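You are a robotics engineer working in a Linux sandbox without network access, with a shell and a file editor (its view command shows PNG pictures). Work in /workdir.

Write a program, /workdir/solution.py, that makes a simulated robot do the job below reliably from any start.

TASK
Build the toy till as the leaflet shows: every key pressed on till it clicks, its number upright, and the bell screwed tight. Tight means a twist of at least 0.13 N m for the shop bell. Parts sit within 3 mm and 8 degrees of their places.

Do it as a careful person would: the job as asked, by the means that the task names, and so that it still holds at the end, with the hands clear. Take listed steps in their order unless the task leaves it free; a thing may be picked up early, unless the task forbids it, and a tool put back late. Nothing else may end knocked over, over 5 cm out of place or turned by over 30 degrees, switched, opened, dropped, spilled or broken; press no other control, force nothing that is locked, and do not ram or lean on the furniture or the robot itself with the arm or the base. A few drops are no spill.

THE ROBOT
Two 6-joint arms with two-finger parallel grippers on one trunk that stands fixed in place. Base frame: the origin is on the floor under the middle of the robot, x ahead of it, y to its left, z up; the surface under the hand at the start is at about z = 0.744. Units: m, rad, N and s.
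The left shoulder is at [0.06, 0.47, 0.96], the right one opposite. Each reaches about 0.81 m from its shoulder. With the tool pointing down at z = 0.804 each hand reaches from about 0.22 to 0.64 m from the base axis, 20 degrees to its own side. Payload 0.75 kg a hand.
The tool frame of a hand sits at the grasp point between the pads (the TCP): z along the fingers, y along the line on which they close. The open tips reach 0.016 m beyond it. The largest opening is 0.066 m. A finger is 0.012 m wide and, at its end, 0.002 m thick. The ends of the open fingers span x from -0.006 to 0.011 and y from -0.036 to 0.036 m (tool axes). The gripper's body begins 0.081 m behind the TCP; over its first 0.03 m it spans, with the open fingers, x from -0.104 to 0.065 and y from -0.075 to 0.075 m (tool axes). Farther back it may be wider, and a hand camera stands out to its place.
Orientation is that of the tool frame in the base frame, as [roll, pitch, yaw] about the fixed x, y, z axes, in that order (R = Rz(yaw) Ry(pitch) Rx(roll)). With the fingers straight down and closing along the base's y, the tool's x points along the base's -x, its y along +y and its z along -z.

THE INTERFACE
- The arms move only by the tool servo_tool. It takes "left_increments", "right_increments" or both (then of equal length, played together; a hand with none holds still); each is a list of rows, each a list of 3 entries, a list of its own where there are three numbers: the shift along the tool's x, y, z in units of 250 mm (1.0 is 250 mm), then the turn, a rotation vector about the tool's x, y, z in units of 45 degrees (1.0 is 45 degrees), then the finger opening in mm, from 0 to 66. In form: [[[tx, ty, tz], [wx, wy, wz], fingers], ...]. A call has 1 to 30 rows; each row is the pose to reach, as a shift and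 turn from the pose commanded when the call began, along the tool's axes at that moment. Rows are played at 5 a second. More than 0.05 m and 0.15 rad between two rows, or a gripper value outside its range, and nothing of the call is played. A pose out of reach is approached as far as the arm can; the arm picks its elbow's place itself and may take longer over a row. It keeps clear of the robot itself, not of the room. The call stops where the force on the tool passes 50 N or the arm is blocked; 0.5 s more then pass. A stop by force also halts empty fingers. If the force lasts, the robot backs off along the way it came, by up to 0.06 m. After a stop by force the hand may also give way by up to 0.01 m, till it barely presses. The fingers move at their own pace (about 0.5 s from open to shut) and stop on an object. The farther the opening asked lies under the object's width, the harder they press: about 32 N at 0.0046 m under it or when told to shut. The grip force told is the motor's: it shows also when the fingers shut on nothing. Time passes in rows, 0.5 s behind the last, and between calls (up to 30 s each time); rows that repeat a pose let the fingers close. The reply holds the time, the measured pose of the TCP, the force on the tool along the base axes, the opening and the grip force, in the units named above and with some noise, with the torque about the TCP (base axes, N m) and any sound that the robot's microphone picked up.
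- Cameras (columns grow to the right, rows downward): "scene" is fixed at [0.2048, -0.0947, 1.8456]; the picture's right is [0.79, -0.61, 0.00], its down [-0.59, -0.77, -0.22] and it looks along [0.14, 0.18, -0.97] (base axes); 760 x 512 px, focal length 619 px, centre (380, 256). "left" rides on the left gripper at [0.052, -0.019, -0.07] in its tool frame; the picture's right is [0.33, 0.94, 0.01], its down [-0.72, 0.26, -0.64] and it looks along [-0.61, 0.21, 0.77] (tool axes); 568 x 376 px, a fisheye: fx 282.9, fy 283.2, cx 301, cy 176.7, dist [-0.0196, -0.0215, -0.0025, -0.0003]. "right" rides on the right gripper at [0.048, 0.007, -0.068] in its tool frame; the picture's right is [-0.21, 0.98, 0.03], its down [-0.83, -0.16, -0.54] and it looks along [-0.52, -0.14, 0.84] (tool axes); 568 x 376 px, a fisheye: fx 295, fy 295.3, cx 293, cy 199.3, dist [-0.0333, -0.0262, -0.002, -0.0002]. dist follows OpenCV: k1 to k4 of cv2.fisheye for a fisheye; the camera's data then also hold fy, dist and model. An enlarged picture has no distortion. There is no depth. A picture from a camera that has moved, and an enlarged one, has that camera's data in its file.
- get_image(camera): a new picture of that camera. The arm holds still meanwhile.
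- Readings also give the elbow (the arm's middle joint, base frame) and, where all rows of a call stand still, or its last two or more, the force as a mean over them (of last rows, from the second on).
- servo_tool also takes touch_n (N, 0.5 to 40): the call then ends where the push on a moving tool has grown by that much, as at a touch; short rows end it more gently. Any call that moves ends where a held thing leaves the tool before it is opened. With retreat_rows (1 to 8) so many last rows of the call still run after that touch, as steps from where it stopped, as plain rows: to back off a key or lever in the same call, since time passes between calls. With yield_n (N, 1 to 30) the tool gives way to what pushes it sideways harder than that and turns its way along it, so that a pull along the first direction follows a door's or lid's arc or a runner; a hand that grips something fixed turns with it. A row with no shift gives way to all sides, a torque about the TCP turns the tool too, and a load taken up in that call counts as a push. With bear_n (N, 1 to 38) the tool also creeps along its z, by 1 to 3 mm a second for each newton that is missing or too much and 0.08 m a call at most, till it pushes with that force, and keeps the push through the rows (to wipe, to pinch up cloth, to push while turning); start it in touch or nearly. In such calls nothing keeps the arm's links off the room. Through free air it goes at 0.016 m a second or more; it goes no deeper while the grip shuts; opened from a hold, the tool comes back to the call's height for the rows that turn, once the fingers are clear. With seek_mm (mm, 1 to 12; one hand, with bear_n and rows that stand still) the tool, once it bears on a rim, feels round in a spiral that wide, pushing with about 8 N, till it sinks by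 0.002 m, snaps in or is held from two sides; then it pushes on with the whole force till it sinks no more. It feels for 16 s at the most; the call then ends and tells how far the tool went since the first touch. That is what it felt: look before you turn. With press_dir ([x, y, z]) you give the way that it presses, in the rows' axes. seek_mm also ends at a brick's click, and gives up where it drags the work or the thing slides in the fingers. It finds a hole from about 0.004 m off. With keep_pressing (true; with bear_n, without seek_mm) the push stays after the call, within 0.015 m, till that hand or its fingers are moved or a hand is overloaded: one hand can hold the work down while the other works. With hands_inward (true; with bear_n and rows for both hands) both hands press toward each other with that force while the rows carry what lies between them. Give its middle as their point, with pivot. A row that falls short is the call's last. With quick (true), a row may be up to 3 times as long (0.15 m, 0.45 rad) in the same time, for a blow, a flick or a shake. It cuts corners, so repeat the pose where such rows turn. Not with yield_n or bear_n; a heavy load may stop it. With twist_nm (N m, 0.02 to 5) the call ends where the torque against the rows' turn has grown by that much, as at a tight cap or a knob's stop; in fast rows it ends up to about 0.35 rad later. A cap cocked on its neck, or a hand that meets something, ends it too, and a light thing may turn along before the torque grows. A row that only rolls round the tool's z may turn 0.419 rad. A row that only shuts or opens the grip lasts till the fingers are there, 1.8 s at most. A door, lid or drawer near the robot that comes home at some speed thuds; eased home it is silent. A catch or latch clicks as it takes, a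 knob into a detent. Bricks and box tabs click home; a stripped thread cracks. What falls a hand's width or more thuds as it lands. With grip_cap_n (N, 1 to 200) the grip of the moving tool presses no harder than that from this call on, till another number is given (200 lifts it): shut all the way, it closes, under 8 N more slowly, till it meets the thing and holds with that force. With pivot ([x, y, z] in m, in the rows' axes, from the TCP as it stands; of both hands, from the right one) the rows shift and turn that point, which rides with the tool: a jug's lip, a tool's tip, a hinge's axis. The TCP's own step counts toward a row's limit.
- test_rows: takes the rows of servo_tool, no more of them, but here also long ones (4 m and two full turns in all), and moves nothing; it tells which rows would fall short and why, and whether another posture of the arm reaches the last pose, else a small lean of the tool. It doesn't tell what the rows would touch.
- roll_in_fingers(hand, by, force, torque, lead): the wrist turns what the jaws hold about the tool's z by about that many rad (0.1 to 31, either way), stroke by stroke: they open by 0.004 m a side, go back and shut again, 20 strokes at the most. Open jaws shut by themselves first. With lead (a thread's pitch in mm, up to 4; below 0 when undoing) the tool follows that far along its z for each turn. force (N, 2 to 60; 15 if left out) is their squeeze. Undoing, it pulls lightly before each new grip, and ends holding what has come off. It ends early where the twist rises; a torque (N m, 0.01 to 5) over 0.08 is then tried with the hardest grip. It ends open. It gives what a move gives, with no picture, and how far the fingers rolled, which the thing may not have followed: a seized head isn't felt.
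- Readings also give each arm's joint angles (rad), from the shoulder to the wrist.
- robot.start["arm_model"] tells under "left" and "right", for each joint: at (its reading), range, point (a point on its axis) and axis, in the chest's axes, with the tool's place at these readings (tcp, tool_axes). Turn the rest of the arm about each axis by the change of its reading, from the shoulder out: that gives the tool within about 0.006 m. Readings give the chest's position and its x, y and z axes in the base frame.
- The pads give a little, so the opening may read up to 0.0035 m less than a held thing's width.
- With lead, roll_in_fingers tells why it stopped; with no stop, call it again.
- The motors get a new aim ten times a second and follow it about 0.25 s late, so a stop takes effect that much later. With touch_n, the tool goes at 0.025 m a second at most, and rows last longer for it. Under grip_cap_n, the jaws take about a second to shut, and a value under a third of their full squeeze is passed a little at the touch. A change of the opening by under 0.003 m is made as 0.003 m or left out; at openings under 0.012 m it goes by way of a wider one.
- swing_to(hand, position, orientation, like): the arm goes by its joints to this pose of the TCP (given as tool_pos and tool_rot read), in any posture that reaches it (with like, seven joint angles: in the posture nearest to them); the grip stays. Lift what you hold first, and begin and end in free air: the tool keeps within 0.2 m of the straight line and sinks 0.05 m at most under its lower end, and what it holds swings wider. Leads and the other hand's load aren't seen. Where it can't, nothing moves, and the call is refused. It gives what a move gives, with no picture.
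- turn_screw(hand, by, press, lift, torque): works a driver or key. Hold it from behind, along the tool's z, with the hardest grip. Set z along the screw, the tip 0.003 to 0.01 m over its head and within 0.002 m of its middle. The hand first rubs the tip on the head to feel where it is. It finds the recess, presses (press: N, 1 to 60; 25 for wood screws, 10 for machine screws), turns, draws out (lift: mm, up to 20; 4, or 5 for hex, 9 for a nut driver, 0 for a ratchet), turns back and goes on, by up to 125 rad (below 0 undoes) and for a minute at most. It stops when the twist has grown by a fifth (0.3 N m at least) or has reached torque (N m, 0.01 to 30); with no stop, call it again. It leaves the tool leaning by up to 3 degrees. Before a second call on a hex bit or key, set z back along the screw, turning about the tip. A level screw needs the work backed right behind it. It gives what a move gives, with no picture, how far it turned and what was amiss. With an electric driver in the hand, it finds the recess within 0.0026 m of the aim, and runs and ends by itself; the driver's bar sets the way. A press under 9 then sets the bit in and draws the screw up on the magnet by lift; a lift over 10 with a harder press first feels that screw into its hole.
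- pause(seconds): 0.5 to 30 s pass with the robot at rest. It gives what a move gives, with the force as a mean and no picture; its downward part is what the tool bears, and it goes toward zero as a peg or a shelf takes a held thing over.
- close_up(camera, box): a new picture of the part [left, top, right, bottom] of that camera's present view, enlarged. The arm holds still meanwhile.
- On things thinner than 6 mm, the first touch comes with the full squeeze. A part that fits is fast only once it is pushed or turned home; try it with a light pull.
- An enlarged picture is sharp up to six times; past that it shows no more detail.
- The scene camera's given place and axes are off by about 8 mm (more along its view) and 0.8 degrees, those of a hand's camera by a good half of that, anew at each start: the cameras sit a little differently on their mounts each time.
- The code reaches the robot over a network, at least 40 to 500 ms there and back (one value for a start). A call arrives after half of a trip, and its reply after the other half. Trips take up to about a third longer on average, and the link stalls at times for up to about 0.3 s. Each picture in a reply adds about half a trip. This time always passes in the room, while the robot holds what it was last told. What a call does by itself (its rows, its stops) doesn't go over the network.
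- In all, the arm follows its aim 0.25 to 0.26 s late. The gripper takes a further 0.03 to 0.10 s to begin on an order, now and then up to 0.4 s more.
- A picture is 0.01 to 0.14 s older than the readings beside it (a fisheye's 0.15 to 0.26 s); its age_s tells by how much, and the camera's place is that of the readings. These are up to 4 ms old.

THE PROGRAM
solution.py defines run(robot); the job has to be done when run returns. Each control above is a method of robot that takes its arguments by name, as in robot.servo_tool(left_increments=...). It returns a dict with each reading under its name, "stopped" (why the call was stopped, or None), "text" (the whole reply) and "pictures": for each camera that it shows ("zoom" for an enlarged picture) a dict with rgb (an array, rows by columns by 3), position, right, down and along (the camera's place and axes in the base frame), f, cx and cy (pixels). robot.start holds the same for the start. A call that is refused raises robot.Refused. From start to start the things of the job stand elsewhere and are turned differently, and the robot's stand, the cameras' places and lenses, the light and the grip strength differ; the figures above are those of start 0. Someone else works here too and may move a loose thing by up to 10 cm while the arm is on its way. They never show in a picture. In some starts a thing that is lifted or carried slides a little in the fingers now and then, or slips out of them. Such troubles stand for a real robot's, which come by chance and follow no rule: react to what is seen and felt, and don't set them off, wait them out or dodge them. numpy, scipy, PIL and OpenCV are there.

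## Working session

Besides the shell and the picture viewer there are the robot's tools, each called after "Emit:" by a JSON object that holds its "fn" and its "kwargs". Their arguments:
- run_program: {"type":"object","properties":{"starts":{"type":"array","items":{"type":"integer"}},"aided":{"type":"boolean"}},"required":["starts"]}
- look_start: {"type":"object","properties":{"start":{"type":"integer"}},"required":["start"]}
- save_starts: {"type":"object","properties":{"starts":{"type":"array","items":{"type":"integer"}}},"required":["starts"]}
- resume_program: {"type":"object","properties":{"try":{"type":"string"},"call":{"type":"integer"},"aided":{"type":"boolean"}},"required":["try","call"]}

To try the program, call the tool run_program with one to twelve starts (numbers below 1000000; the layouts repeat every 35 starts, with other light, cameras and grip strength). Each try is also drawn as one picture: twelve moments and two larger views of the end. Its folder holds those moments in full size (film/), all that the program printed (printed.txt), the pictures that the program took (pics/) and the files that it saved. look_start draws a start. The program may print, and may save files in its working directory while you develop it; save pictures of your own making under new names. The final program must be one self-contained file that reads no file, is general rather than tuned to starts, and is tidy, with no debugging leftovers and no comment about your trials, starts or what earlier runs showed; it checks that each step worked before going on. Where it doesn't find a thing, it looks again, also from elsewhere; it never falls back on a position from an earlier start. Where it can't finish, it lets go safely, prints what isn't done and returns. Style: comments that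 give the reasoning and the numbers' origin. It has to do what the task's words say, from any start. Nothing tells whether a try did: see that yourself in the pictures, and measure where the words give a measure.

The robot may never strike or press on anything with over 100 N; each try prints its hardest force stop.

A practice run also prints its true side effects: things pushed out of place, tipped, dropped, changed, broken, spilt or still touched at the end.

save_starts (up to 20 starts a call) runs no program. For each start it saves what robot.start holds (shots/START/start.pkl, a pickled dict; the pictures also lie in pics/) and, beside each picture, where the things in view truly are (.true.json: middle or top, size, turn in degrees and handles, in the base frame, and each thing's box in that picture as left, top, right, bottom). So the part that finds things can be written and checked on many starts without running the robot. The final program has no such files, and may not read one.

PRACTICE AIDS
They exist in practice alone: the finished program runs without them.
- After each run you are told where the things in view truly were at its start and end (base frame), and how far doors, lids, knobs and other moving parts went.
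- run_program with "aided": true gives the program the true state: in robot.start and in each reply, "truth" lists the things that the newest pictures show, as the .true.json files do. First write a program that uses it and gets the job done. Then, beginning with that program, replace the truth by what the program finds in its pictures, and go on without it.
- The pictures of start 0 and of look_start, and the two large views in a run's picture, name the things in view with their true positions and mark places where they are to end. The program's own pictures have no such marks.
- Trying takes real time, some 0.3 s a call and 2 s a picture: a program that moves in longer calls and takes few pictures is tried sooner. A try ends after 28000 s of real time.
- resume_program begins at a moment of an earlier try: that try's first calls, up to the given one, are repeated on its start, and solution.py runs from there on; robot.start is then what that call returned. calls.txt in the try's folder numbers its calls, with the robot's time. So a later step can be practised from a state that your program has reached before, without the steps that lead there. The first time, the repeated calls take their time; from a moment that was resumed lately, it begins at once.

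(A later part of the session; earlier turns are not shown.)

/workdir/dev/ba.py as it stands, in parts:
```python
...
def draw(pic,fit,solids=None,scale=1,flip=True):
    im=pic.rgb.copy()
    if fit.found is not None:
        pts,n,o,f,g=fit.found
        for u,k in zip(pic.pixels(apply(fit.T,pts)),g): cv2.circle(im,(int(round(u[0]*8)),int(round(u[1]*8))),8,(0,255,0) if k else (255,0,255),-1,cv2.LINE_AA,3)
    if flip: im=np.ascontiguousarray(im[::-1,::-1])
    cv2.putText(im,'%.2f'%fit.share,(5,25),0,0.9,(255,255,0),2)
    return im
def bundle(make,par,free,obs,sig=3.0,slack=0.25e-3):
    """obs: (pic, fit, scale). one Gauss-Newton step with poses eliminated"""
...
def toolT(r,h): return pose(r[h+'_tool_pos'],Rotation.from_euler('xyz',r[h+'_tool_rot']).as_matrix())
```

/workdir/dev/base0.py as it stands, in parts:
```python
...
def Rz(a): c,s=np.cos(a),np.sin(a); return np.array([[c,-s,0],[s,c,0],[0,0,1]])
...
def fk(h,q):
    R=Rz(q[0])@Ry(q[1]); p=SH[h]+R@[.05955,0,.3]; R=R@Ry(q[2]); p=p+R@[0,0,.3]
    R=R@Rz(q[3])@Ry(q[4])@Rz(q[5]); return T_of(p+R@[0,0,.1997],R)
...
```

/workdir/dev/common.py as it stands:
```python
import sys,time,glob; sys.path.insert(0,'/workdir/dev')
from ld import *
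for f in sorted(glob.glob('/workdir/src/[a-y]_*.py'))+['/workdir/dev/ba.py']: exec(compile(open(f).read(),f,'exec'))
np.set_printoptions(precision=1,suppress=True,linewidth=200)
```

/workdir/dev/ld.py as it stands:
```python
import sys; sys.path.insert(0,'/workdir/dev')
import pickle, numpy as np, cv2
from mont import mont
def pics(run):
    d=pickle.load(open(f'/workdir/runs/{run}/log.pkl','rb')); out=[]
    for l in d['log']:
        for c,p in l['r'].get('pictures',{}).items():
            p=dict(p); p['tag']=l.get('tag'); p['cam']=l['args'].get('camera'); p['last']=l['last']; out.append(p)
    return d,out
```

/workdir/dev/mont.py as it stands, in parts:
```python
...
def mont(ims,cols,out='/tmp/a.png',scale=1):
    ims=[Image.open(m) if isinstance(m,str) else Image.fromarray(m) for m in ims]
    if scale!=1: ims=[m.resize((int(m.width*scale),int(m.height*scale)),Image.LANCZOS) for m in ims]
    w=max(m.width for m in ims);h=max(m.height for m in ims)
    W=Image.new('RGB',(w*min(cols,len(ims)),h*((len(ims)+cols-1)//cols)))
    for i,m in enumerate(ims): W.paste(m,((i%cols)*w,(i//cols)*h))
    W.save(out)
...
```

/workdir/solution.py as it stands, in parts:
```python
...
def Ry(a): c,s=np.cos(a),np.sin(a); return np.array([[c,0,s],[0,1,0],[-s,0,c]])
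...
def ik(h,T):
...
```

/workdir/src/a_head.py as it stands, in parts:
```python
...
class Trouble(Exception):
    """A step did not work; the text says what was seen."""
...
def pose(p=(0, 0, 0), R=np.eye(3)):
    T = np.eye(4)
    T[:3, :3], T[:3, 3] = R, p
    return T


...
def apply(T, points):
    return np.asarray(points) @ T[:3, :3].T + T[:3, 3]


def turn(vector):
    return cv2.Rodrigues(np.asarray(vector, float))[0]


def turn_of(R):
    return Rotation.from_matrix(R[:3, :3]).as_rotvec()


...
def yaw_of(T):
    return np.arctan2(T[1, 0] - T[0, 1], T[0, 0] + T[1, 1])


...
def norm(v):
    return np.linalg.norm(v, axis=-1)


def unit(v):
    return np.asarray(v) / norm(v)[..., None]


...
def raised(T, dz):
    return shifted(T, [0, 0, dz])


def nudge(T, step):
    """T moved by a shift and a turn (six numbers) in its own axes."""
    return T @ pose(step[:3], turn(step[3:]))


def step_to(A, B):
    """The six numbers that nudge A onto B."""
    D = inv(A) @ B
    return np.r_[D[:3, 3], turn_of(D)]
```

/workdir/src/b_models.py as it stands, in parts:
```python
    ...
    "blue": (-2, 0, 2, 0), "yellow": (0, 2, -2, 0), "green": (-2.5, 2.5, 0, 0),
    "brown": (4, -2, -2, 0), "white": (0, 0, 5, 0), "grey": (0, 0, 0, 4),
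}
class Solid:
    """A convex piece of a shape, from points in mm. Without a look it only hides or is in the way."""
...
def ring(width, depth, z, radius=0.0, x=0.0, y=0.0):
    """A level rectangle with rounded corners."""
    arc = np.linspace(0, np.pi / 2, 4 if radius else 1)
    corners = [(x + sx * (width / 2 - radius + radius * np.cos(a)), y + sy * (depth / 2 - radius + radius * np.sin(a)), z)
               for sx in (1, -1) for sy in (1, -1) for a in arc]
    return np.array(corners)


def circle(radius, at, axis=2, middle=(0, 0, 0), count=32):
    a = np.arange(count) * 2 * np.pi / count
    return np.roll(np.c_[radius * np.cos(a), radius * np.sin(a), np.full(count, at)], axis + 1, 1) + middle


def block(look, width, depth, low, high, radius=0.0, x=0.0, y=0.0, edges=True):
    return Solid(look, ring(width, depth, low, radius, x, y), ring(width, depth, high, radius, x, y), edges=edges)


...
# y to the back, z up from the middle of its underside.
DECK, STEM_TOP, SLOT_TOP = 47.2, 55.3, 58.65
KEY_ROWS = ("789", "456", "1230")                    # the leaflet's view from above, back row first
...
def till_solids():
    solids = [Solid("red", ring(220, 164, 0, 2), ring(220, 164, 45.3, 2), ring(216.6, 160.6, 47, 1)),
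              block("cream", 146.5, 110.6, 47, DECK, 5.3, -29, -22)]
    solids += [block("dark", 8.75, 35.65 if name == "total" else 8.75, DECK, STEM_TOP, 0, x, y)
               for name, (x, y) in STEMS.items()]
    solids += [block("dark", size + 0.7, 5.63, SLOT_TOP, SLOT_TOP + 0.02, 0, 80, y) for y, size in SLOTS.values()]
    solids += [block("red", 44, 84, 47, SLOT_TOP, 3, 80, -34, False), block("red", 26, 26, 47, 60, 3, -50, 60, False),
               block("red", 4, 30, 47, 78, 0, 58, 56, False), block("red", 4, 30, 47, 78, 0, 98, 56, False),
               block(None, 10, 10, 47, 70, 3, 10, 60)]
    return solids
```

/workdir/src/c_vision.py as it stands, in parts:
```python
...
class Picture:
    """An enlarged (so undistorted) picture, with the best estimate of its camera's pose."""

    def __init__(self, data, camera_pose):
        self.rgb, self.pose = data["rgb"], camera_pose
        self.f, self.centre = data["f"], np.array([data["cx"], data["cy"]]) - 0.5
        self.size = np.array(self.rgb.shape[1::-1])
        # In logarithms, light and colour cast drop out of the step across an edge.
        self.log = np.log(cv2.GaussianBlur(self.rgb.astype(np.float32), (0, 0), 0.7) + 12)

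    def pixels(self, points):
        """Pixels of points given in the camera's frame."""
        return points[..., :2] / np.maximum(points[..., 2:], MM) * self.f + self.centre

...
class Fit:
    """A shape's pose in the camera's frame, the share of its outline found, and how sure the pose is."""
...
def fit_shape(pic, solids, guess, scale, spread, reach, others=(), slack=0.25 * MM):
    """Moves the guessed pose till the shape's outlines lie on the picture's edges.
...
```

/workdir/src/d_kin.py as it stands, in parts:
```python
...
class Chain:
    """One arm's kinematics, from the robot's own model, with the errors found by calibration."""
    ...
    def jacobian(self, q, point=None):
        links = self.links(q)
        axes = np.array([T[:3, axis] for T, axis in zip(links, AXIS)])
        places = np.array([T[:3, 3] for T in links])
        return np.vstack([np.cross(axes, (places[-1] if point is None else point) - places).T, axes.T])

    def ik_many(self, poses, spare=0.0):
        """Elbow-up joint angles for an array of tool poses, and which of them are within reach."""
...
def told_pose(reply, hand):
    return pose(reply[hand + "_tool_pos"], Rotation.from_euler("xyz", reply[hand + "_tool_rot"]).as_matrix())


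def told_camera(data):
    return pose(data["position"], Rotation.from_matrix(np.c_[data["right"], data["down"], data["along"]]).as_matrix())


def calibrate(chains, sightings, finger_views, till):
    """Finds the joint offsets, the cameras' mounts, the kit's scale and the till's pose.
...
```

```bash
cd /workdir; cat >> src/b_models.py <<'EOF'


def finger(side):
    """One finger at zero opening, in the tool's frame: the tapered end, whose outline is fitted, and its root."""
    flip = np.array([1, side, 1])
    tip = np.array([(x, y, 16.3) for x in (-1.7, 8.3) for y in (0, 1.7)]) * flip
    waist = np.array([(-13.8, 3.3, -18), (17, 3.3, -18), (-13, 17, -18), (15, 17.1, -18)]) * flip
    return [Solid("dark", tip, waist),
            Solid("dark", waist, ring(58, 21, -42, 0, 0, 15) * flip, ring(58, 20, -58, 0, 0, 16) * flip,
                  ring(40, 19, -77, 0, 0, 16.5) * flip, edges=False)]


FINGERS = {side: finger(side) for side in (1, -1)}
FINGERTIP = np.array([3.3, 0, 16.3]) * MM            # midway between the ends of the fingers
GRIPPER = [block(None, 44, 152, -101, -77), block(None, 64, 64, -220, -85, 0, -6),          # rail, motors
           Solid(None, ring(16, 46, -94, 0, -96), ring(80, 46, -118, 0, -76), ring(50, 46, -140, 0, -62))]
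EOF
sed -i 's/"grey": (0, 0, 0, 4),/"grey": (0, 0, 0, 4), "wood": (4, 0, -4, 0),/' src/b_models.py
cat >> dev/common.py <<'EOF'
def fing(ch,gap): return [(FINGERS[s],inv(ch.mount)@pose([0,s*gap/2,0]),1) for s in(1,-1)]
def calpic(p,CH):
    h=p['cam']; c=CH[h]; q=c.ik_many(toolT(p['last'],h)[None])[0][0]
    pic=Picture(p,c.fk(q+c.offsets)@c.mount); pic.others=fing(c,p['last'][h+'_finger_gap']); return pic
EOF
cat > dev/fit_parts.py <<'EOF'
exec(open('/workdir/dev/common.py').read())
CAL=pickle.load(open('/tmp/cal.pkl','rb'))
class D(dict): __getattr__=dict.get
def key(look):
    return lambda p:[Solid(look,ring(p['w0'],p['w0'],0,p['r']),ring(p['w'],p['w'],p['h']-p['b'],p['r']),ring(p['w']-2*p['b'],p['w']-2*p['b'],p['h'],p['r']-p['b']))]
def post(p): p=D(p); return [block('grey',p.f,p.f,0,p.z0),Solid('grey',ring(p.w-3,p.w-3,p.z0,1),ring(p.w,p.w,p.z0+1.5,p.r),ring(p.w,p.w,p.z1-1.5,p.r),ring(p.w-3,p.w-3,p.z1,1)),Solid('grey',ring(p.t,p.t,p.z1),ring(p.t,p.t,p.h-p.b),ring(p.t-2*p.b,p.t-2*p.b,p.h))]
def disp(p): p=D(p); return [Solid('blue',ring(p.l,p.w,0,p.r),ring(p.l,p.w,p.h-p.b,p.r),ring(p.l-2*p.b,p.w-2*p.b,p.h,max(p.r-p.b,.1)))]
def roll(p): p=D(p); return [Solid('grey',circle(p.r,-p.l,0,(0,0,15.7)),circle(p.r,p.l,0,(0,0,15.7))),Solid('blue',*[circle(r,x,0,(0,0,15.7),16) for r,x in((p.a-1,-p.e),(p.a,1-p.e),(p.a,p.e-1),(p.a-1,p.e))])]
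def drw(p): p=D(p); return [block('yellow',p.w,p.d,0,p.h,p.r,0,p.y),Solid('blue',*[circle(r,y,1,(0,0,p.kz),16) for r,y in((p.k0,p.y-p.d/2),(p.k1,p.ky+5),(p.k2,p.ky))])]
def rack(p): p=D(p); return [block('wood',p.l,p.w,0,p.h,p.r)]+[Solid(k,*[circle(s/2-b,y,1,(x,0,p.z+s/2)) for b,y in((p.b,-p.t),(0,p.b-p.t),(0,p.t-p.b),(p.b,p.t))]) for k,s,x in(('yellow',34,-p.dx),('brown',26,0),('blue',30,p.dx))]
J={'number seven key':(key('blue'),dict(w0=21,w=21,h=15,b=.8,r=3)),'number one key':(key('grey'),dict(w0=21,w=21,h=15,b=.8,r=3)),
'display post':(post,dict(f=14,z0=12,w=22,r=2.5,z1=54,t=14,h=66,b=1.5)),'price display':(disp,dict(l=84,w=24,h=40,r=3,b=1)),
'paper roll':(roll,dict(r=15.7,l=15,a=4.5,e=28)),'cash insert':(drw,dict(w=150,d=112,h=34,r=3,y=11,kz=17,k0=5,k1=7,k2=5,ky=-67)),
'brown play coin':(rack,dict(l=140,w=34,h=14,r=3,b=.7,t=2.5,dx=47,z=4))}
out=[]
for n,(make,par) in J.items():
    O=[]
    for run in CAL:
        if n=='price display' and run=='005_start0': continue
        d,P=pics(run); ch,TT,s=CAL[run]; tr={t['name']:t for t in d['start']['truth']}; t=tr[n]; b=tr['till body']
        f=lambda t:pose([*t['centre'][:2],b['foot_top_z'][0]],Rz(t['yaw']*DEG))
        T=TT@inv(f(b))@f(t)
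        if 'coin' in n: T[:3,:3]=Rz(tr['gold play coin']['yaw']*DEG)
        for p in P:
            if p['tag']==n and p['cam']!='scene':
                pic=calpic(p,ch); O.append([pic,None,s,inv(pic.pose)@T])
    sp=[.004,.004,.0007,.004,.004,.03]
    for it in range(9):
        sl=(1.2 if it<4 else 0.5 if it<6 else 0.25)*MM
        for o in O:
            o[1]=fit_shape(o[0],make(par),o[3],o[2],sp,0.008,o[0].others,slack=sl); o[1].guess=o[3]; o[1].prior=np.diag(1/np.square(sp))
        par,sd,r=bundle(make,par,list(par),[o[:3] for o in O],sig=0.7,slack=sl)
    print(n,round(r,2),' '.join(f'{k}={par[k]:.2f}({sd[k]:.2f})' for k in par),np.round([o[1].share*100 for o in O]))
    print('   ',*[(step_to(o[3],o[1].T)*1e3)[:3] for o in O])
    out.append(draw(O[-1][0],O[-1][1]))
mont(out,4,scale=0.7)
EOF
export OMP_NUM_THREADS=1; python3 dev/fit_parts.py
```

```text
number seven key 0.47 w0=20.51(0.14) w=20.67(0.10) h=14.67(0.50) b=1.12(0.50) r=2.99(0.16) [100. 100. 100.  92. 100.  92. 100.]
    [-1.  -0.5 -0.1] [-1.4 -1.2  0.4] [-1.7 -2.2 -0.2] [-0.5  2.1 -0.1] [-0.4  0.3  0.2] [-2.6  1.  -0.7] [-0.5 -1.2 -0.1]
number one key 0.52 w0=20.70(0.13) w=20.79(0.11) h=14.78(0.50) b=1.08(0.50) r=2.92(0.16) [100. 100. 100. 100.  99.  96.  68.]
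    [ 1.1  0.2 -0. ] [1.5 0.8 0.1] [ 1.7  1.1 -0.5] [-1.5 -1.6 -0.4] [-0.3 -1.4  0.2] [-1.2 -3.5  0.1] [ 1.3 -1.8  0. ]
display post 0.44 f=13.99(0.23) z0=11.24(0.33) w=21.83(0.12) r=1.78(0.21) z1=51.09(0.28) t=13.86(0.13) h=64.96(0.51) b=2.54(0.51) [ 98.  98.  97.  99. 100.  97.]
    [ 1.1 -3.2  0.6] [ 1.5 -0.4 -0.4] [1.4 0.6 0.2] [-1.1  2.  -0.5] [-1.1  1.9 -0.1] [-0.1  0.9  0.3]
price display 0.25 l=82.96(0.22) w=23.72(0.10) h=39.45(0.48) r=3.09(0.19) b=1.48(0.51) [100. 100. 100. 100.]
    [ 2.8  1.9 -0.1] [1.6 2.6 0.3] [ 1.8  3.4 -0.8] [0.5 2.8 0.3]
paper roll 0.36 r=15.73(0.04) l=15.77(0.04) a=3.79(0.03) e=27.55(0.07) [ 99. 100.  94.  92.  99.  92.  96.]
    [-3.8 -0.2  0.2] [-2.8 -2.   0.7] [-1.1 -3.7  0.1] [ 2.1 -1.  -0.3] [-0.1 -0.4  0. ] [ 0.7  0.9 -1. ] [-1.4  0.3 -0.2]
cash insert 0.46 w=148.28(0.28) d=110.40(0.23) h=31.84(0.25) r=5.44(0.23) y=10.34(0.47) kz=17.28(0.28) k0=6.41(0.23) k1=8.88(0.16) k2=6.78(0.24) ky=-65.76(0.48) [85. 98. 96. 88. 75. 97. 92. 98.]
    [-1.1 -0.5 -2.6] [-0.8  1.4  1.4] [0.3 3.1 0.9] [0.4 3.  0.3] [-1.5 -1.7 -3. ] [ 0.3 -1.3  1.3] [ 1.5 -1.7  0.6] [0.9 0.9 0.5]
brown play coin 0.35 l=148.67(0.28) w=40.04(0.11) h=12.21(0.21) r=3.36(0.20) b=0.72(0.22) t=2.50(0.11) dx=47.28(0.16) z=2.27(0.23) [92. 90. 82. 73. 75. 71.]
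    [ 1.7  2.9 -0.1] [-0.2  1.9  0.5] [-0.8  0.8 -0.2] [ 1.2  3.  -0. ] [1.1 2.3 0.4] [ 0.9  2.  -0.6]
```

View /tmp/a.png

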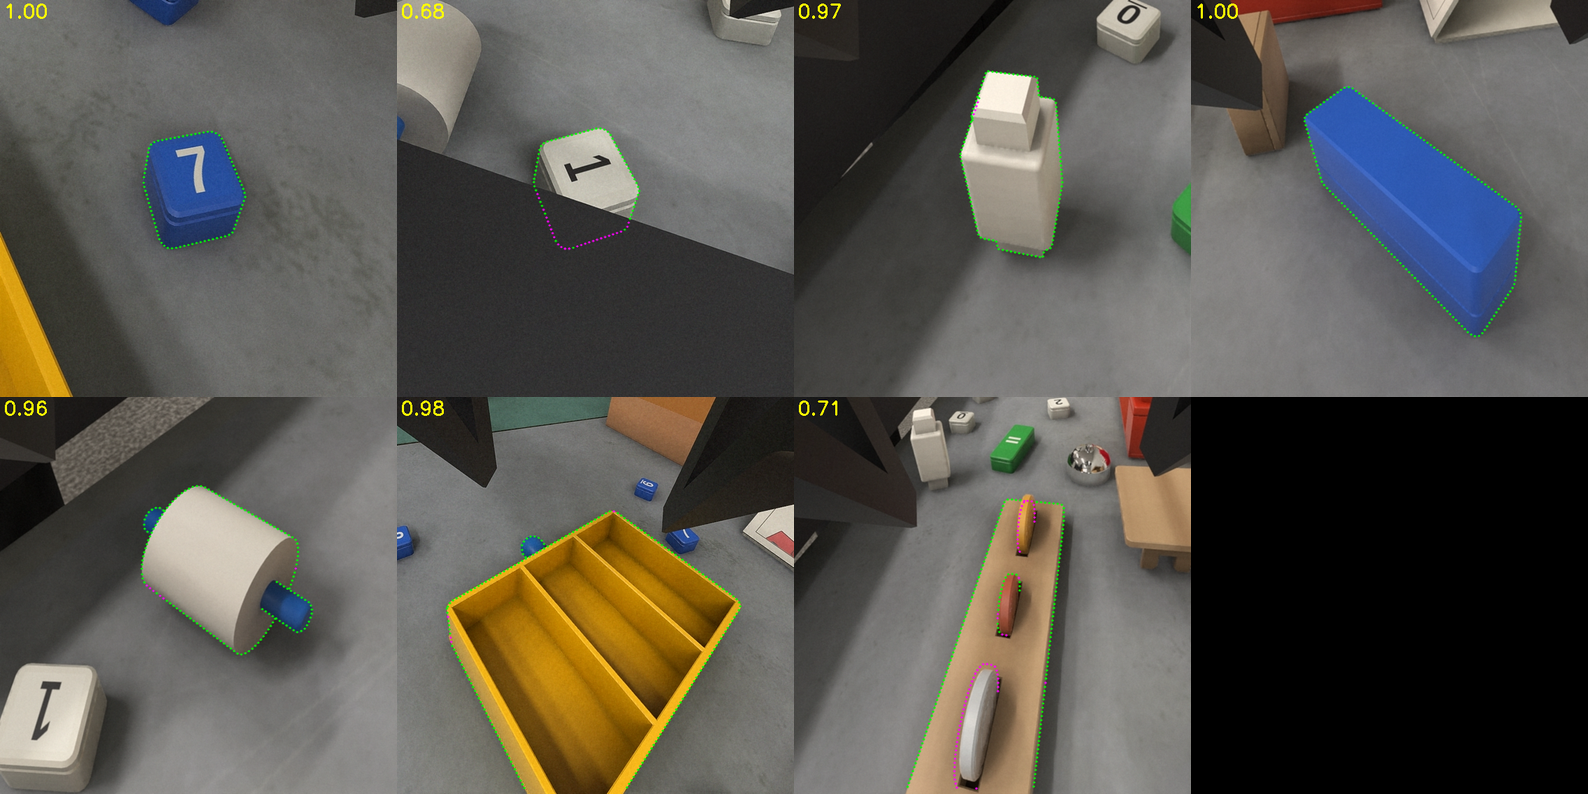

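```bash
cd /workdir; python3 - <<'EOF'
s=open('src/b_models.py').read()
s=s.replace("47.2, 55.3, 58.65","50.0, 58.1, 61.45")
s=s.replace('ring(220, 164, 0, 2), ring(220, 164, 45.3, 2), ring(216.6, 160.6, 47, 1)','ring(217, 161, 0, 1), ring(220, 164, 2.8, 2), ring(220, 164, 48.1, 2), ring(216.6, 160.6, 49.8, 1)')
s=s.replace("110.6, 47, DECK","110.6, 49.8, DECK").replace("84, 47, SLOT","84, 49.8, SLOT").replace("26, 47, 60,","26, 49.8, 62,").replace("30, 47, 78","30, 49.8, 78").replace("10, 47, 70","10, 49.8, 72")
open('src/b_models.py','w').write(s)
EOF
cat > src/e_arm.py <<'EOF'


# ---------------------------------------------------------------- moving an arm

OPEN = 66 * MM
DOWN = np.diag([-1.0, 1, -1])        # fingers down, camera on the robot's side


class Arm:
    """Drives one arm in joint space. q is where the motors are; adding the offsets gives the true angles."""

    def __init__(self, robot, hand):
        self.robot, self.hand, self.chain = robot, hand, Chain(robot.start, hand)
        self.read(robot.start)
        self.aim, self.aim_known, self.opening = self.q.copy(), False, OPEN
        # A joint rests short of its aim by sag * lever + friction * direction (rad); both are learnt on the way.
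        self.habit = np.array([[0, 5], [42, 12], [38, 6.5], [0, 2.7], [0, 2.2], [0, 3.5]]) * 1e-3
        self.doubt = np.array([np.diag([s, f]) for s, f in zip([0, 12, 12, 10, 10, 0], [2, 4, 3, 1.5, 1.5, 2])]) ** 2 * 1e-6

    def read(self, reply):
        self.reply = reply
        self.q = self.chain.ik_many(told_pose(reply, self.hand)[None])[0][0]
        self.gap = reply[self.hand + "_finger_gap"]
        return reply

    @property
    def angles(self):
        return self.q + self.chain.offsets

    @property
    def tool(self):
        return self.chain.fk(self.angles)

    def levers(self, q):
        """How fast the arm's weight, taken to sit in the wrist, rises with each joint (m per rad)."""
        return self.chain.jacobian(q, apply(self.chain.fk(q), [0, 0, -0.13]))[2]

    def lead(self, q, direction):
        return self.habit[:, 0] * self.levers(q) + self.habit[:, 1] * direction

    def learn(self, direction):
        features = np.c_[self.levers(self.q), direction]
        for j in np.flatnonzero(np.abs(direction) > 0.99):
            gain = self.doubt[j] @ features[j]
            gain /= features[j] @ gain + 0.003 ** 2
            self.habit[j] += gain * np.clip(self.aim[j] - self.q[j] - self.habit[j] @ features[j], -0.01, 0.01)
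            self.doubt[j] += np.diag([0.001, 0.0003]) ** 2 - np.outer(gain, features[j] @ self.doubt[j])

    def rows(self, aims):
        back = inv(self.chain.fk(self.aim))
        steps = [back @ self.chain.fk(aim) for aim in aims]
        return [[list(D[:3, 3] / 0.25), list(turn_of(D) / (45 * DEG)), float(self.opening / MM)] for D in steps]

    def play(self, aims, **options):
        """Sends joint aims as rows, in calls that turn less than half a turn. Tells why it stopped, if it did."""
        aims = list(aims)
        while aims:
            turned = np.cumsum(np.abs(np.diff([self.aim] + aims[:30], axis=0)).sum(1))
            count = max(1, np.searchsorted(turned, 3.0))
            part, aims = aims[:count], aims[count:]
            reply = self.read(self.robot.servo_tool(**{self.hand + "_increments": self.rows(part)}, **options))
            self.aim = np.array(part[-1])
            if reply["stopped"]:
                self.lose_aim()
                return reply["stopped"]
        return None

    def lose_aim(self):
        """After a stop the robot has changed its aim by itself; the next swing sets it anew."""
        self.aim, self.aim_known = self.q + self.lead(self.q, 0), False

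    def swing(self, angles):
        q = angles - self.chain.offsets
        aim = q + self.lead(q, np.clip((q - self.q) / 0.005, -1, 1))
        T = self.chain.fk(aim)
        reply = self.read(self.robot.swing_to(
            hand=self.hand, position=list(T[:3, 3]), like=list(np.insert(aim * self.chain.sign, 2, 0)),
            orientation=list(Rotation.from_matrix(T[:3, :3]).as_euler("xyz"))))
        self.aim, self.aim_known = aim, True
        if reply["stopped"]:
            self.lose_aim()

    def follow(self, waypoints, speed=0.3, learn=True, **options):
        """Goes through true joint angles at up to speed m/s, easing in and out, leading sag and friction."""
        qs = np.array([self.q] + [w - self.chain.offsets for w in waypoints])
        tools = [self.chain.fk(q) for q in qs]
        steps = np.array([step_to(A, B) for A, B in zip(tools, tools[1:])])
        turns = np.maximum(norm(steps[:, 3:]), np.abs(np.diff(qs, axis=0)).max(1))
        way = np.r_[0, np.cumsum(np.maximum(norm(steps[:, :3]), 0.18 * turns) + 1e-9)]
        count = int(np.ceil(way[-1] / (0.2 * speed))) + 2
        pace = np.minimum(1, np.minimum(np.arange(1, count + 1) / 2, (np.arange(count, 0, -1) - 0.5) / 3))
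        aims, last, direction = [], self.q, np.zeros(6)
        for s in way[-1] * np.cumsum(pace) / pace.sum():
            q = np.array([np.interp(s, way, column) for column in qs.T])
            direction, last = np.clip(direction + (q - last) / 0.002, -1, 1), q
            aims.append(q + self.lead(q, direction))
        stopped = self.play(aims + aims[-1:], quick=speed > 0.1, **options)
        if learn and not stopped and self.aim_known:
            self.learn(direction * (np.abs(qs[-1] - qs[0]) > 0.015))
        return stopped

    def line(self, T, speed=0.1, **options):
        """Takes the tool straight to the true pose T."""
        step = step_to(self.tool, T)
        shares = np.linspace(0, 1, 2 + int(norm(step[:3]) / 0.01))[1:]
        angles, ok = self.chain.ik_many(np.array([nudge(self.tool, step * s) for s in shares]), -4 * MM)
        if not ok.all():
            raise Trouble(f"the {self.hand} hand can't reach that far")
        return self.follow(angles, speed, **options)

    def trim(self, T):
        """One small move of those joints that are off the true pose T; the others are left at rest."""
        miss = self.chain.ik_many(T[None])[0][0] - self.angles
        effect = np.abs(miss) * np.maximum(norm(self.chain.jacobian(self.q)[:2].T), 0.05)
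        direction = np.sign(miss) * (effect > 0.2 * MM)
        lead = self.lead(self.q, direction)
        # A joint that stands although it is pulled harder than its usual friction needs more still.
        lead = np.where((self.aim - self.q - lead) * direction > 0, self.aim - self.q, lead)
        aim = self.q + miss * np.abs(direction) + lead
        return self.play([self.aim + (aim - self.aim) * s for s in (0.65, 1, 1)])

    def grip(self, opening, rows=1, **options):
        self.opening = float(np.clip(opening, 0, OPEN))
        return self.play([self.aim] * rows, **options)

    def fingers(self):
        """The fingers as bodies in the camera's frame."""
        return [(FINGERS[side], inv(self.chain.mount) @ pose([0, side * self.gap / 2, 0]), 1) for side in (1, -1)]

    def look(self, points):
        """An enlarged picture that holds these points of the room, as far as the camera sees them."""
        lens, size = self.chain.lens, np.array(self.chain.frame_size)
        seen = apply(inv(self.tool @ self.chain.mount), points)
        angle = np.minimum(np.arctan2(norm(seen[:, :2]), seen[:, 2]), 52 * DEG)
        bent = angle * (1 + angle[:, None] ** [2, 4, 6, 8] @ lens["dist"])
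        px = unit(seen[:, :2] + 1e-9) * bent[:, None] * lens["f"] + [lens["cx"], lens["cy"]]
        low, high = np.clip(px.min(0), 0, size - 60), np.clip(px.max(0), 60, size)
        box = [int(v) for v in (*low, *np.maximum(high, low + 60))]
        data = self.robot.close_up(camera=self.hand, box=box)["pictures"]["zoom"]
        self.q = self.chain.ik_many((told_camera(data) @ inv(self.chain.told_mount))[None])[0][0]
        return Picture(data, self.tool @ self.chain.mount, self.fingers())

    def look_at(self, point, radius):
        camera = self.tool @ self.chain.mount
        across = np.linalg.svd([point - camera[:3, 3]])[2][1:]
        return self.look(point + circle(radius, 0, count=12)[:, :2] @ across)
EOF
python3 - <<'EOF'
s=open('/workdir/src/c_vision.py').read()
s=s.replace('''    def __init__(self, data, camera_pose):
        self.rgb, self.pose = data["rgb"], camera_pose''','''    def __init__(self, data, camera_pose, fingers=()):
        self.rgb, self.pose, self.fingers = data["rgb"], camera_pose, list(fingers)''')
open('/workdir/src/c_vision.py','w').write(s)
EOF
cat > src/f_find.py <<'EOF'


# ---------------------------------------------------------------- finding things

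TILL = till_solids()


def on_level(pic, pixels, z):
    """Where the pixels' rays meet the level z."""
    rays = pic.rays(np.asarray(pixels, float)) @ pic.pose[:3, :3].T
    return pic.pose[:3, 3] + rays * (z - pic.pose[2, 3]) / np.minimum(rays[..., 2:], -0.05)


def blobs(mask, least):
    """Outlines of the mask's patches of at least so many pixels, largest first."""
    found = cv2.findContours(mask.astype(np.uint8), cv2.RETR_EXTERNAL, cv2.CHAIN_APPROX_SIMPLE)[0]
    return sorted((c[:, 0] for c in found if cv2.contourArea(c) >= least), key=cv2.contourArea, reverse=True)


def find_till(pic, table, scale, solids=TILL):
    """Looks for the till anywhere in a picture: tries each large red patch, turned each of four ways."""
    best = Fit(None)
    for patch in blobs(pic.log[..., 0] - pic.log[..., 1] > 0.65, 1500)[:2]:
        middle, sides, angle = cv2.minAreaRect(on_level(pic, patch, table + 0.04)[:, :2].astype(np.float32))
        if not 0.1 < min(sides) < 0.3:
            continue
        for quarter in range(4):
            T = inv(pic.pose) @ pose([*middle, table], Rz((angle + 90 * quarter) * DEG))
            for reach, slack in ((0.04, 3 * MM), (0.015, MM), (0.004, 0.4 * MM)):
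                fit = fit_shape(pic, solids, T, scale, [0.03] * 3 + [0.07, 0.07, 0.2], reach, pic.fingers, slack)
                T = fit.T
            best = max(best, fit, key=lambda f: f.share)
    return best
EOF
cat > src/g_cell.py <<'EOF'


# ---------------------------------------------------------------- the work cell

REST = np.array([0, -0.35, 1.95, 0, 1.35, 0])        # folded up over its own side, clear of the other arm


def lookout(arm, target, distance, lean, spin, side=0.0):
    """The tool's pose that shows a point just beside the fingertips, from so far away.

    lean tips the fingers away from the shoulder, side tips them sideways, spin turns the wrist.
    """
    away = target - arm.chain.shoulder
    R = Rz(np.arctan2(away[1], away[0])) @ Ry(-lean) @ Rx(side) @ Rz(spin) @ DOWN
    camera = arm.chain.mount[:3, 3]
    return pose(target - R @ (camera + distance * unit([-0.25, -2 * camera[1], 1])), R)


class Cell:
    """What is known of the table, the till and the parts, and the means to look at them."""

    def __init__(self, robot):
        self.robot = robot
        self.arms = {hand: Arm(robot, hand) for hand in HANDS}
        self.table, self.scale, self.till = 0.744, 1.0, None     # the task's rough height, until measured

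    def first_sight(self, arm):
        """The till's fit from a high lookout over the middle of the table, or from beside that."""
        side = np.sign(arm.chain.shoulder[1])
        for x, y in ((0.5, 0), (0.5, -0.15 * side), (0.5, 0.15 * side), (0.6, 0), (0.35, 0)):
            for lean in np.arange(15, 60, 5) * DEG:
                angles = arm.chain.ik(lookout(arm, np.array([x, y, self.table]), 0.46, lean, 0), 0.01)
                if angles is not None:
                    arm.swing(angles)
                    pic = arm.look_at(np.array([x, y, self.table]), 0.36)
                    fit = find_till(pic, self.table, 1)
                    if fit.share > 0.7:
                        return pic.pose @ fit.T
                    break
        raise Trouble("the till is not to be seen")

    def measure_up(self):
        """Each hand looks at its fingers and, from varied postures, at the till; that calibrates both arms."""
        sightings, finger_views = [], {hand: [] for hand in HANDS}
        for arm in self.arms.values():
            arm.swing(REST)
        for hand, arm in self.arms.items():
            till = self.first_sight(arm)
            for distance, lean, spin, side in ((0.38, 25, -120, 10), (0.25, 0, -70, -20), (0.36, 50, -25, 20), (0.25, 0, 0, 0),
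                                               (0.40, 20, 35, -25), (0.25, 10, 80, 20), (0.30, 40, 130, -10)):
                middle = apply(till, [0, 0, DECK * MM])
                views = [lookout(arm, middle, distance, (lean + more) * DEG, spin * DEG, side * DEG) for more in range(0, 45, 5)]
                angles, ok = arm.chain.ik_many(np.array(views), 0.02)
                ok &= np.array([apply(T, FINGERTIP)[2] for T in views]) > self.table + 0.125
                if not ok.any():
                    continue
                arm.follow([angles[ok][0]])
                pic = arm.look(apply(till, TILL[0].points * 1.25))
                fit = Fit(inv(pic.pose) @ till)
                for reach, slack in ((0.05, 2 * MM), (0.012, MM), (0.003, 0.25 * MM)):
                    fit = fit_shape(pic, TILL, fit.T, 1, [0.03] * 3 + [0.1] * 3, reach, pic.fingers, slack)
                if fit.share < 0.75:
                    fit = find_till(pic, till[2, 3], 1)
                if fit.share > 0.75:
                    sightings.append((hand, arm.q, fit))
                    till = pic.pose @ fit.T
                if len(finger_views[hand]) < 2:
                    finger_views[hand] += self.see_fingers(arm)
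            if sum(s[0] == hand for s in sightings) < 4 or not finger_views[hand]:
                raise Trouble(f"the {hand} camera could not be calibrated")
            arm.follow([REST])
        chains = {hand: arm.chain for hand, arm in self.arms.items()}
        self.till, self.scale, misfit = calibrate(chains, sightings, finger_views, pose([*till[:2, 3], self.table], Rz(yaw_of(till))))
        self.table = self.till[2, 3]
        note("calibrated", len(sightings), self.scale, misfit, self.till, [c.offsets * 1e3 for c in chains.values()])
        if misfit > 2.5:
            raise Trouble("the views of the till don't agree")

    @staticmethod
    def see_fingers(arm):
        pic = arm.look_at(apply(arm.tool, FINGERTIP / 2), 0.058)
        solids = [Solid(s.look, s.points / MM + [0, side * arm.gap / 2 / MM, 0], edges=s.edges)
                  for side in (1, -1) for s in FINGERS[side]]
        fit = Fit(inv(arm.chain.mount))
        for reach, slack in ((0.015, 1.5 * MM), (0.003, 0.5 * MM), (0.001, 0.15 * MM)):
            guess = pose(fit.T[:3, 3], arm.chain.told_mount[:3, :3].T)
            fit = fit_shape(pic, solids, guess, 1, [0.01] * 3 + [0.007] * 3, reach, slack=slack)
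        if fit.share < 0.75:
            return []
        arm.chain.mount = inv(fit.T)
        return [fit]
EOF
cat > dev/devtail.py <<'EOF'

# ======== development harness (never part of the final program)
import pickle as _pk, time as _tm, os as _os, traceback as _tb
_ST={'n':0,'t':0,'fits':0}
def _fmt(v):
    if isinstance(v,np.ndarray) and v.shape==(4,4): return '<%.1f %.1f %.1f y%.1f t%.1f>'%(*(v[:3,3]*1e3),yaw_of(v)/DEG if v[2,2]>-0.5 else np.arctan2(v[1,0],v[0,0])/DEG,np.arccos(np.clip(v[2,2],-1,1))/DEG)
    if isinstance(v,(np.ndarray,list,tuple)): return '['+' '.join(_fmt(x) for x in v)+']'
    if isinstance(v,(float,np.floating)): return '%.3g'%v if abs(v)>=0.1 else '%.3f'%v
    return str(v)
def note(*a):
    with open('notes.txt','a') as f: print('#%d %.0fs'%(_ST['n'],_ST['t']),*[_fmt(v) for v in a],file=f)
class _Rec:
    def __init__(s,r): s._r=r; s.start=r.start; s.Refused=r.Refused
    def __getattr__(s,name):
        def call(**k):
            r=getattr(s._r,name)(**k); _ST['n']+=1; _ST['t']=r.get('t',_ST['t'])
            with open('calls.pkl','ab') as f: _pk.dump((_ST['n'],name,k,{a:b for a,b in r.items() if a!='pictures'}),f)
            extra=[l for l in r['text'].split('\n') if not l.startswith(('t:','left_','right_','chest','left joints','right joints'))]
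            if name not in('close_up','get_image','test_rows') and (extra or r['stopped']): note('  REPLY',name,extra)
            return r
        return call
_look=Arm.look
def _look2(self,points):
    pic=_look(self,points); pic.n=_ST['n']
    d={k:v for k,v in pic.__dict__.items() if k in('pose','f','centre','n')}
    d.update(hand=self.hand,q=self.q,gap=self.gap,mount=self.chain.mount,file=max((f for f in _os.listdir('pics') if f.endswith('zoom.png')),key=lambda f:int(f.split('_')[0])) if _os.path.isdir('pics') and any(f.endswith('zoom.png') for f in _os.listdir('pics')) else None)
    if d['file'] is None: d['png']=cv2.imencode('.png',pic.rgb)[1]
    with open('looks.pkl','ab') as f: _pk.dump(d,f)
    return pic
Arm.look=_look2
_fit=fit_shape
def fit_shape(pic,solids,*a,**k):
    fit=_fit(pic,solids,*a,**k)
    if fit.found is not None and hasattr(pic,'n'):
        with open('fits.pkl','ab') as f: _pk.dump((pic.n,len(solids),fit.share,fit.T,pic.pixels(apply(fit.T,fit.found[0])).astype(np.float16),fit.found[4]),f)
    return fit
def _dump(v):
    if isinstance(v,(Arm,Chain)) or type(v).__name__ in('Cell','Builder','Part'): return ('OBJ',{k:_dump(x) for k,x in v.__dict__.items() if k not in('robot','kind','reply')})
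    if isinstance(v,dict): return {k:_dump(x) for k,x in v.items()}
    return v
def _load(o,d):
    for k,v in d[1].items():
        if isinstance(v,tuple) and len(v)==2 and isinstance(v[0],str) and v[0]=='OBJ': _load(getattr(o,k),v)
        elif isinstance(v,dict) and v and all(isinstance(x,tuple) and isinstance(x[0],str) and x[0]=='OBJ' for x in v.values()):
            for a,x in v.items(): _load(getattr(o,k)[a],x)
        else: setattr(o,k,v)
def checkpoint(cell,tag):
    _os.makedirs('cp',exist_ok=True); _pk.dump((_ST['start'],_dump(cell)),open('cp/%d.pkl'%_ST['n'],'wb')); note('CHECKPOINT',tag)
def restore(cls,robot,path):
    st,d=_pk.load(open(path,'rb')); now=robot.start; robot.start=_ST['start']=st
    for p in st['pictures'].values(): p['rgb']=np.zeros(p['shape'],np.uint8)
    c=cls(robot); _load(c,d); _ST['n']=int(path.split('/')[-1][:-4])
    for p in st['pictures'].values(): del p['rgb']
    if 'left_tool_pos' in now:
        for a in c.arms.values(): a.read(now)
    return c
_run=run
def run(robot):
    t0=_tm.time(); c0=_tm.process_time()
    _ST['start']={**robot.start,'pictures':{c:{**{k:v for k,v in p.items() if k!='rgb'},'shape':p['rgb'].shape} for c,p in robot.start['pictures'].items()}}
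    try: _run(_Rec(robot))
    except Exception: note(_tb.format_exc()); print(_tb.format_exc()[-600:])
    print('real %.0f s, cpu %.0f s'%(_tm.time()-t0,_tm.process_time()-c0))
EOF
cat > dev/build.sh <<'EOF'
#!/bin/bash
# usage: dev/build.sh [experiment.py]  -> solution.py with the dev harness
cd /workdir; cat src/[a-z]_*.py $1 dev/devtail.py > solution.py; python3 -c "import solution"
EOF
chmod +x dev/build.sh
cat > /tmp/x.py <<'EOF'
def run(robot):
    c=Cell(robot); c.measure_up(); checkpoint(c,'cal'); s=c.scale
    a=c.arms['right']
    best=None
    for t in np.arange(0,40,5)*DEG:
      for sg in(1,-1):
        for k in(0,1):
            R=c.till[:3,:3]@Rz(np.pi/2+k*np.pi)@Ry(sg*t)@DOWN
            T=pose(apply(c.till,np.array([26,-4.1,51.5])*MM*s)-R@FINGERTIP,R)
            if best is None and a.chain.ik(raised(T,0.05),0.005) is not None: best=T; note('tilt',t/DEG)
    T=best; a.opening=0.022
    a.follow([a.chain.ik(raised(T,0.05))]); a.line(raised(T,0.015))
    for i in range(3): note('err',step_to(a.tool,raised(T,0.015))*1e3); a.trim(raised(T,0.015))
    def till():
        pic=a.look_at(apply(a.tool,FINGERTIP),0.09)
        f=fit_shape(pic,TILL,inv(pic.pose)@c.till,s,[.005]*3+[.05]*3,0.02,pic.fingers,MM); f=fit_shape(pic,TILL,f.T,s,[.005]*3+[.05]*3,0.003,pic.fingers); note('till',f.share,pic.pose@f.T,step_to(c.till,pic.pose@f.T)*1e3,a.reply['right_contact_force'],(a.aim-a.q)*1e3,a.gap*1e3,a.reply['right_grip_force'])
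    till(); a.line(T,0.03); note('err',step_to(a.tool,T)*1e3); a.grip(0); till()
    G=inv(c.till)@a.tool
    for dz in(0.01,0.02,0.035):
        a.line(raised(T,dz),0.03,learn=False); c.till=a.tool@inv(G); till()
    N=pose([0.42,-0.12,c.table],Rz(-125*DEG))
    a.line(raised(N@G,0.04),0.05,learn=False); c.till=a.tool@inv(G); till()
    a.line(N@G,0.03,learn=False); a.grip(0.022); a.line(raised(a.tool,0.05)); c.till=N; till()
    note(a.habit*1e3)
EOF
dev/build.sh /tmp/x.py; python3 - <<'EOF'
import json
for i in (8,20,23,29):
    print(i,[(t['name'].split()[-2],t['centre'][:2]) for t in json.load(open(f'/workdir/shots/{i}/pics/000_scene.true.json'))['things'] if t['centre'][0]<0.6 and -0.36<t['centre'][1]<0.05])
EOF
```

```text
8 [('till', [0.598, -0.095]), ('display', [0.38, -0.157]), ('price', [0.328, -0.277]), ('play', [0.395, -0.32]), ('two', [0.428, 0.007]), ('three', [0.437, -0.074])]
20 [('till', [0.5, -0.171]), ('paper', [0.238, -0.153]), ('five', [0.367, -0.078]), ('seven', [0.319, -0.032]), ('nine', [0.281, 0.03]), ('one', [0.518, 0.007]), ('zero', [0.334, -0.217]), ('eight', [0.56, 0.038]), ('three', [0.424, 0.023])]
23 [('till', [0.481, -0.156]), ('display', [0.316, -0.305]), ('play', [0.369, -0.357]), ('seven', [0.32, -0.006]), ('one', [0.329, -0.123])]
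29 [('till', [0.561, -0.237]), ('cash', [0.586, 0.0]), ('paper', [0.364, -0.272]), ('seven', [0.404, -0.214]), ('two', [0.427, -0.33]), ('nine', [0.359, -0.162]), ('zero', [0.315, -0.108]), ('three', [0.404, -0.037])]
```

```bash
cd /workdir; ls src dev; sed -i 's/N=pose(\[0.42,-0.12,c.table\]/N=pose([0.485,-0.09,c.table]/' /tmp/x.py; dev/build.sh /tmp/x.py
```

```text
dev:
ba.py
base0.py
build.sh
cal.py
common.py
devtail.py
fit_fing.py
fit_parts.py
fit_till.py
kin0.py
ld.py
mont.py

src:
a_head.py
b_models.py
c_vision.py
d_kin.py
e_arm.py
f_find.py
g_cell.py
```

Emit:
{"fn": "run_program", "kwargs": {"starts": [23], "aided": true}}

```text
start 23: the program ran to its end; ended at 88 s after 78 calls; force stops 0; side effects: none; picture: runs/008_start23/film.png
truly, at the start (base frame, m): till body middle [0.481, -0.156, 0.784], turned -88.0 degrees; cash insert middle [0.581, 0.194, 0.762], turned 107.0 degrees; display post middle [0.316, -0.305, 0.778], turned 166.0 degrees; price display middle [0.51, -0.588, 0.765], turned -145.0 degrees; paper roll middle [0.271, -0.417, 0.761], turned 155.0 degrees; gold play coin middle [0.369, -0.357, 0.766], turned 84.0 degrees; silver play coin middle [0.36, -0.45, 0.764], turned 84.0 degrees; brown play coin middle [0.364, -0.404, 0.762], turned 84.0 degrees; number five key middle [0.271, 0.162, 0.753], turned 101.0 degrees; number seven key middle [0.32, -0.006, 0.753], turned -88.0 degrees; number two key middle [0.505, 0.327, 0.753], turned -45.0 degrees; number nine key middle [0.294, 0.219, 0.753], turned -148.0 degrees; number one key middle [0.329, -0.123, 0.753], turned 179.0 degrees; number zero key middle [0.339, 0.129, 0.753], turned 8.0 degrees; number eight key middle [0.272, 0.309, 0.753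], turned -24.0 degrees; number three key middle [0.397, 0.077, 0.753], turned 144.0 degrees
truly, at the end (base frame, m): till body middle [0.484, -0.087, 0.784], turned -125.0 degrees; cash insert middle [0.581, 0.194, 0.762], turned 107.0 degrees; display post middle [0.316, -0.305, 0.778], turned 166.0 degrees; price display middle [0.51, -0.588, 0.765], turned -145.0 degrees; paper roll middle [0.271, -0.417, 0.761], turned 155.0 degrees; gold play coin middle [0.369, -0.357, 0.766], turned 84.0 degrees; silver play coin middle [0.36, -0.45, 0.764], turned 84.0 degrees; brown play coin middle [0.364, -0.404, 0.762], turned 84.0 degrees; number five key middle [0.271, 0.162, 0.753], turned 101.0 degrees; number seven key middle [0.32, -0.006, 0.753], turned -88.0 degrees; number two key middle [0.505, 0.327, 0.753], turned -45.0 degrees; number nine key middle [0.294, 0.219, 0.753], turned -148.0 degrees; number one key middle [0.329, -0.123, 0.753], turned 179.0 degrees; number zero key middle [0.339, 0.129, 0.753], turned 8.0 degrees; number eight key middle [0.272, 0.309, 0.753], turned -24.0 degrees; number three key middle [0.397, 0.077, 0.753], turned 144.0 degrees
real 88 s, cpu 3 s
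```

```bash
cd /workdir; R=$(ls -d runs/*start23 | tail -1); cut -c1-260 $R/notes.txt; ls $R; ls $R/pics | tail -3
```

```text
#56 60s calibrated 14 0.993 2.03 <480.4 -159.0 744.9 y-88.5 t0.0> [[-7.37 2.77 -0.535 19 -4.84 -38.3] [-4.99 2.53 -1.03 -2.12 12.8 -46.2]]
#56 60s CHECKPOINT cal
#56 60s tilt 0.000
#59 65s err [-2.51 0.753 -4.11 -10.2 -7.01 0.27]
#60 66s err [1.08 -0.005 -1.62 2.89 -1.52 3.37]
#61 68s err [-0.624 0.633 -2.11 -3.98 -5.78 1.3]
#63 69s till 0.967 <480.3 -159.2 744.5 y-88.5 t0.1> [0.228 -0.145 -0.477 1.17 1.72 -0.425] [8.5 4.9 -2] [0.024 -37.8 -0.406 4.08 -4.31 0.812] 21.8 0.1
#64 71s err [-0.466 1.15 -1.92 -4.1 -3.76 -4.63]
#66 72s till 0.971 <480.0 -159.8 744.5 y-88.5 t0.1> [0.861 -0.5 -0.408 0.604 1.64 0.615] [-1.2 -1.8 3.1] [1.09 -8.66 -4.12 5.6 0.067 1.17] 8.6 32.5
#68 74s till 0.961 <478.0 -160.9 748.1 y-88.3 t0.9> [0.504 -0.734 -0.335 0.030 2.58 -0.671] [-1.6 -0.8 -7.1] [0.316 -44.9 -16.7 4.49 -5.5 -7.42] 8.6 32.9
#70 76s till 0.959 <476.9 -161.6 755.4 y-88.3 t1.3> [1 -0.621 -0.461 0.361 1.66 0.741] [-1 0.4 -9.9] [0.47 -50.9 -15.7 2.24 -7.96 -4.29] 8.6 33.5
#72 79s till 0.962 <478.0 -161.4 770.8 y-88.3 t1.0> [0.939 -0.567 -0.336 0.115 1.44 0.397] [0.6 0.8 -9] [1.34 -48.5 -18.7 2.43 -2.67 -3.48] 8.6 33
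#74 83s till 0.961 <481.1 -90.9 779.8 y-125.0 t0.7> [1.26 -0.619 -0.416 1.22 -0.128 -0.933] [-10.8 -10.2 -4.4] [4.27 -17 -22.1 -0.004 -2.93 5.74] 8.6 33.3
#78 88s till 0.991 <484.2 -90.2 745.4 y-125.0 t0.1> [0.589 -0.539 0.424 0.592 -0.847 0.127] [0.6 0.1 -5] [-0.293 -42.7 -11.4 -0.964 -7.18 -0.35] 21.6 0.000
#78 88s [[0.000 6.21] [37.2 10.8] [38.3 9.42] [2.4 3.83] [2.82 0.36] [0.000 6.23]]
calls.pkl
calls.txt
cp
film
film.png
fits.pkl
looks.pkl
notes.txt
pics
printed.txt
solution.py
088_zoom.png
093_zoom.json
093_zoom.png
```

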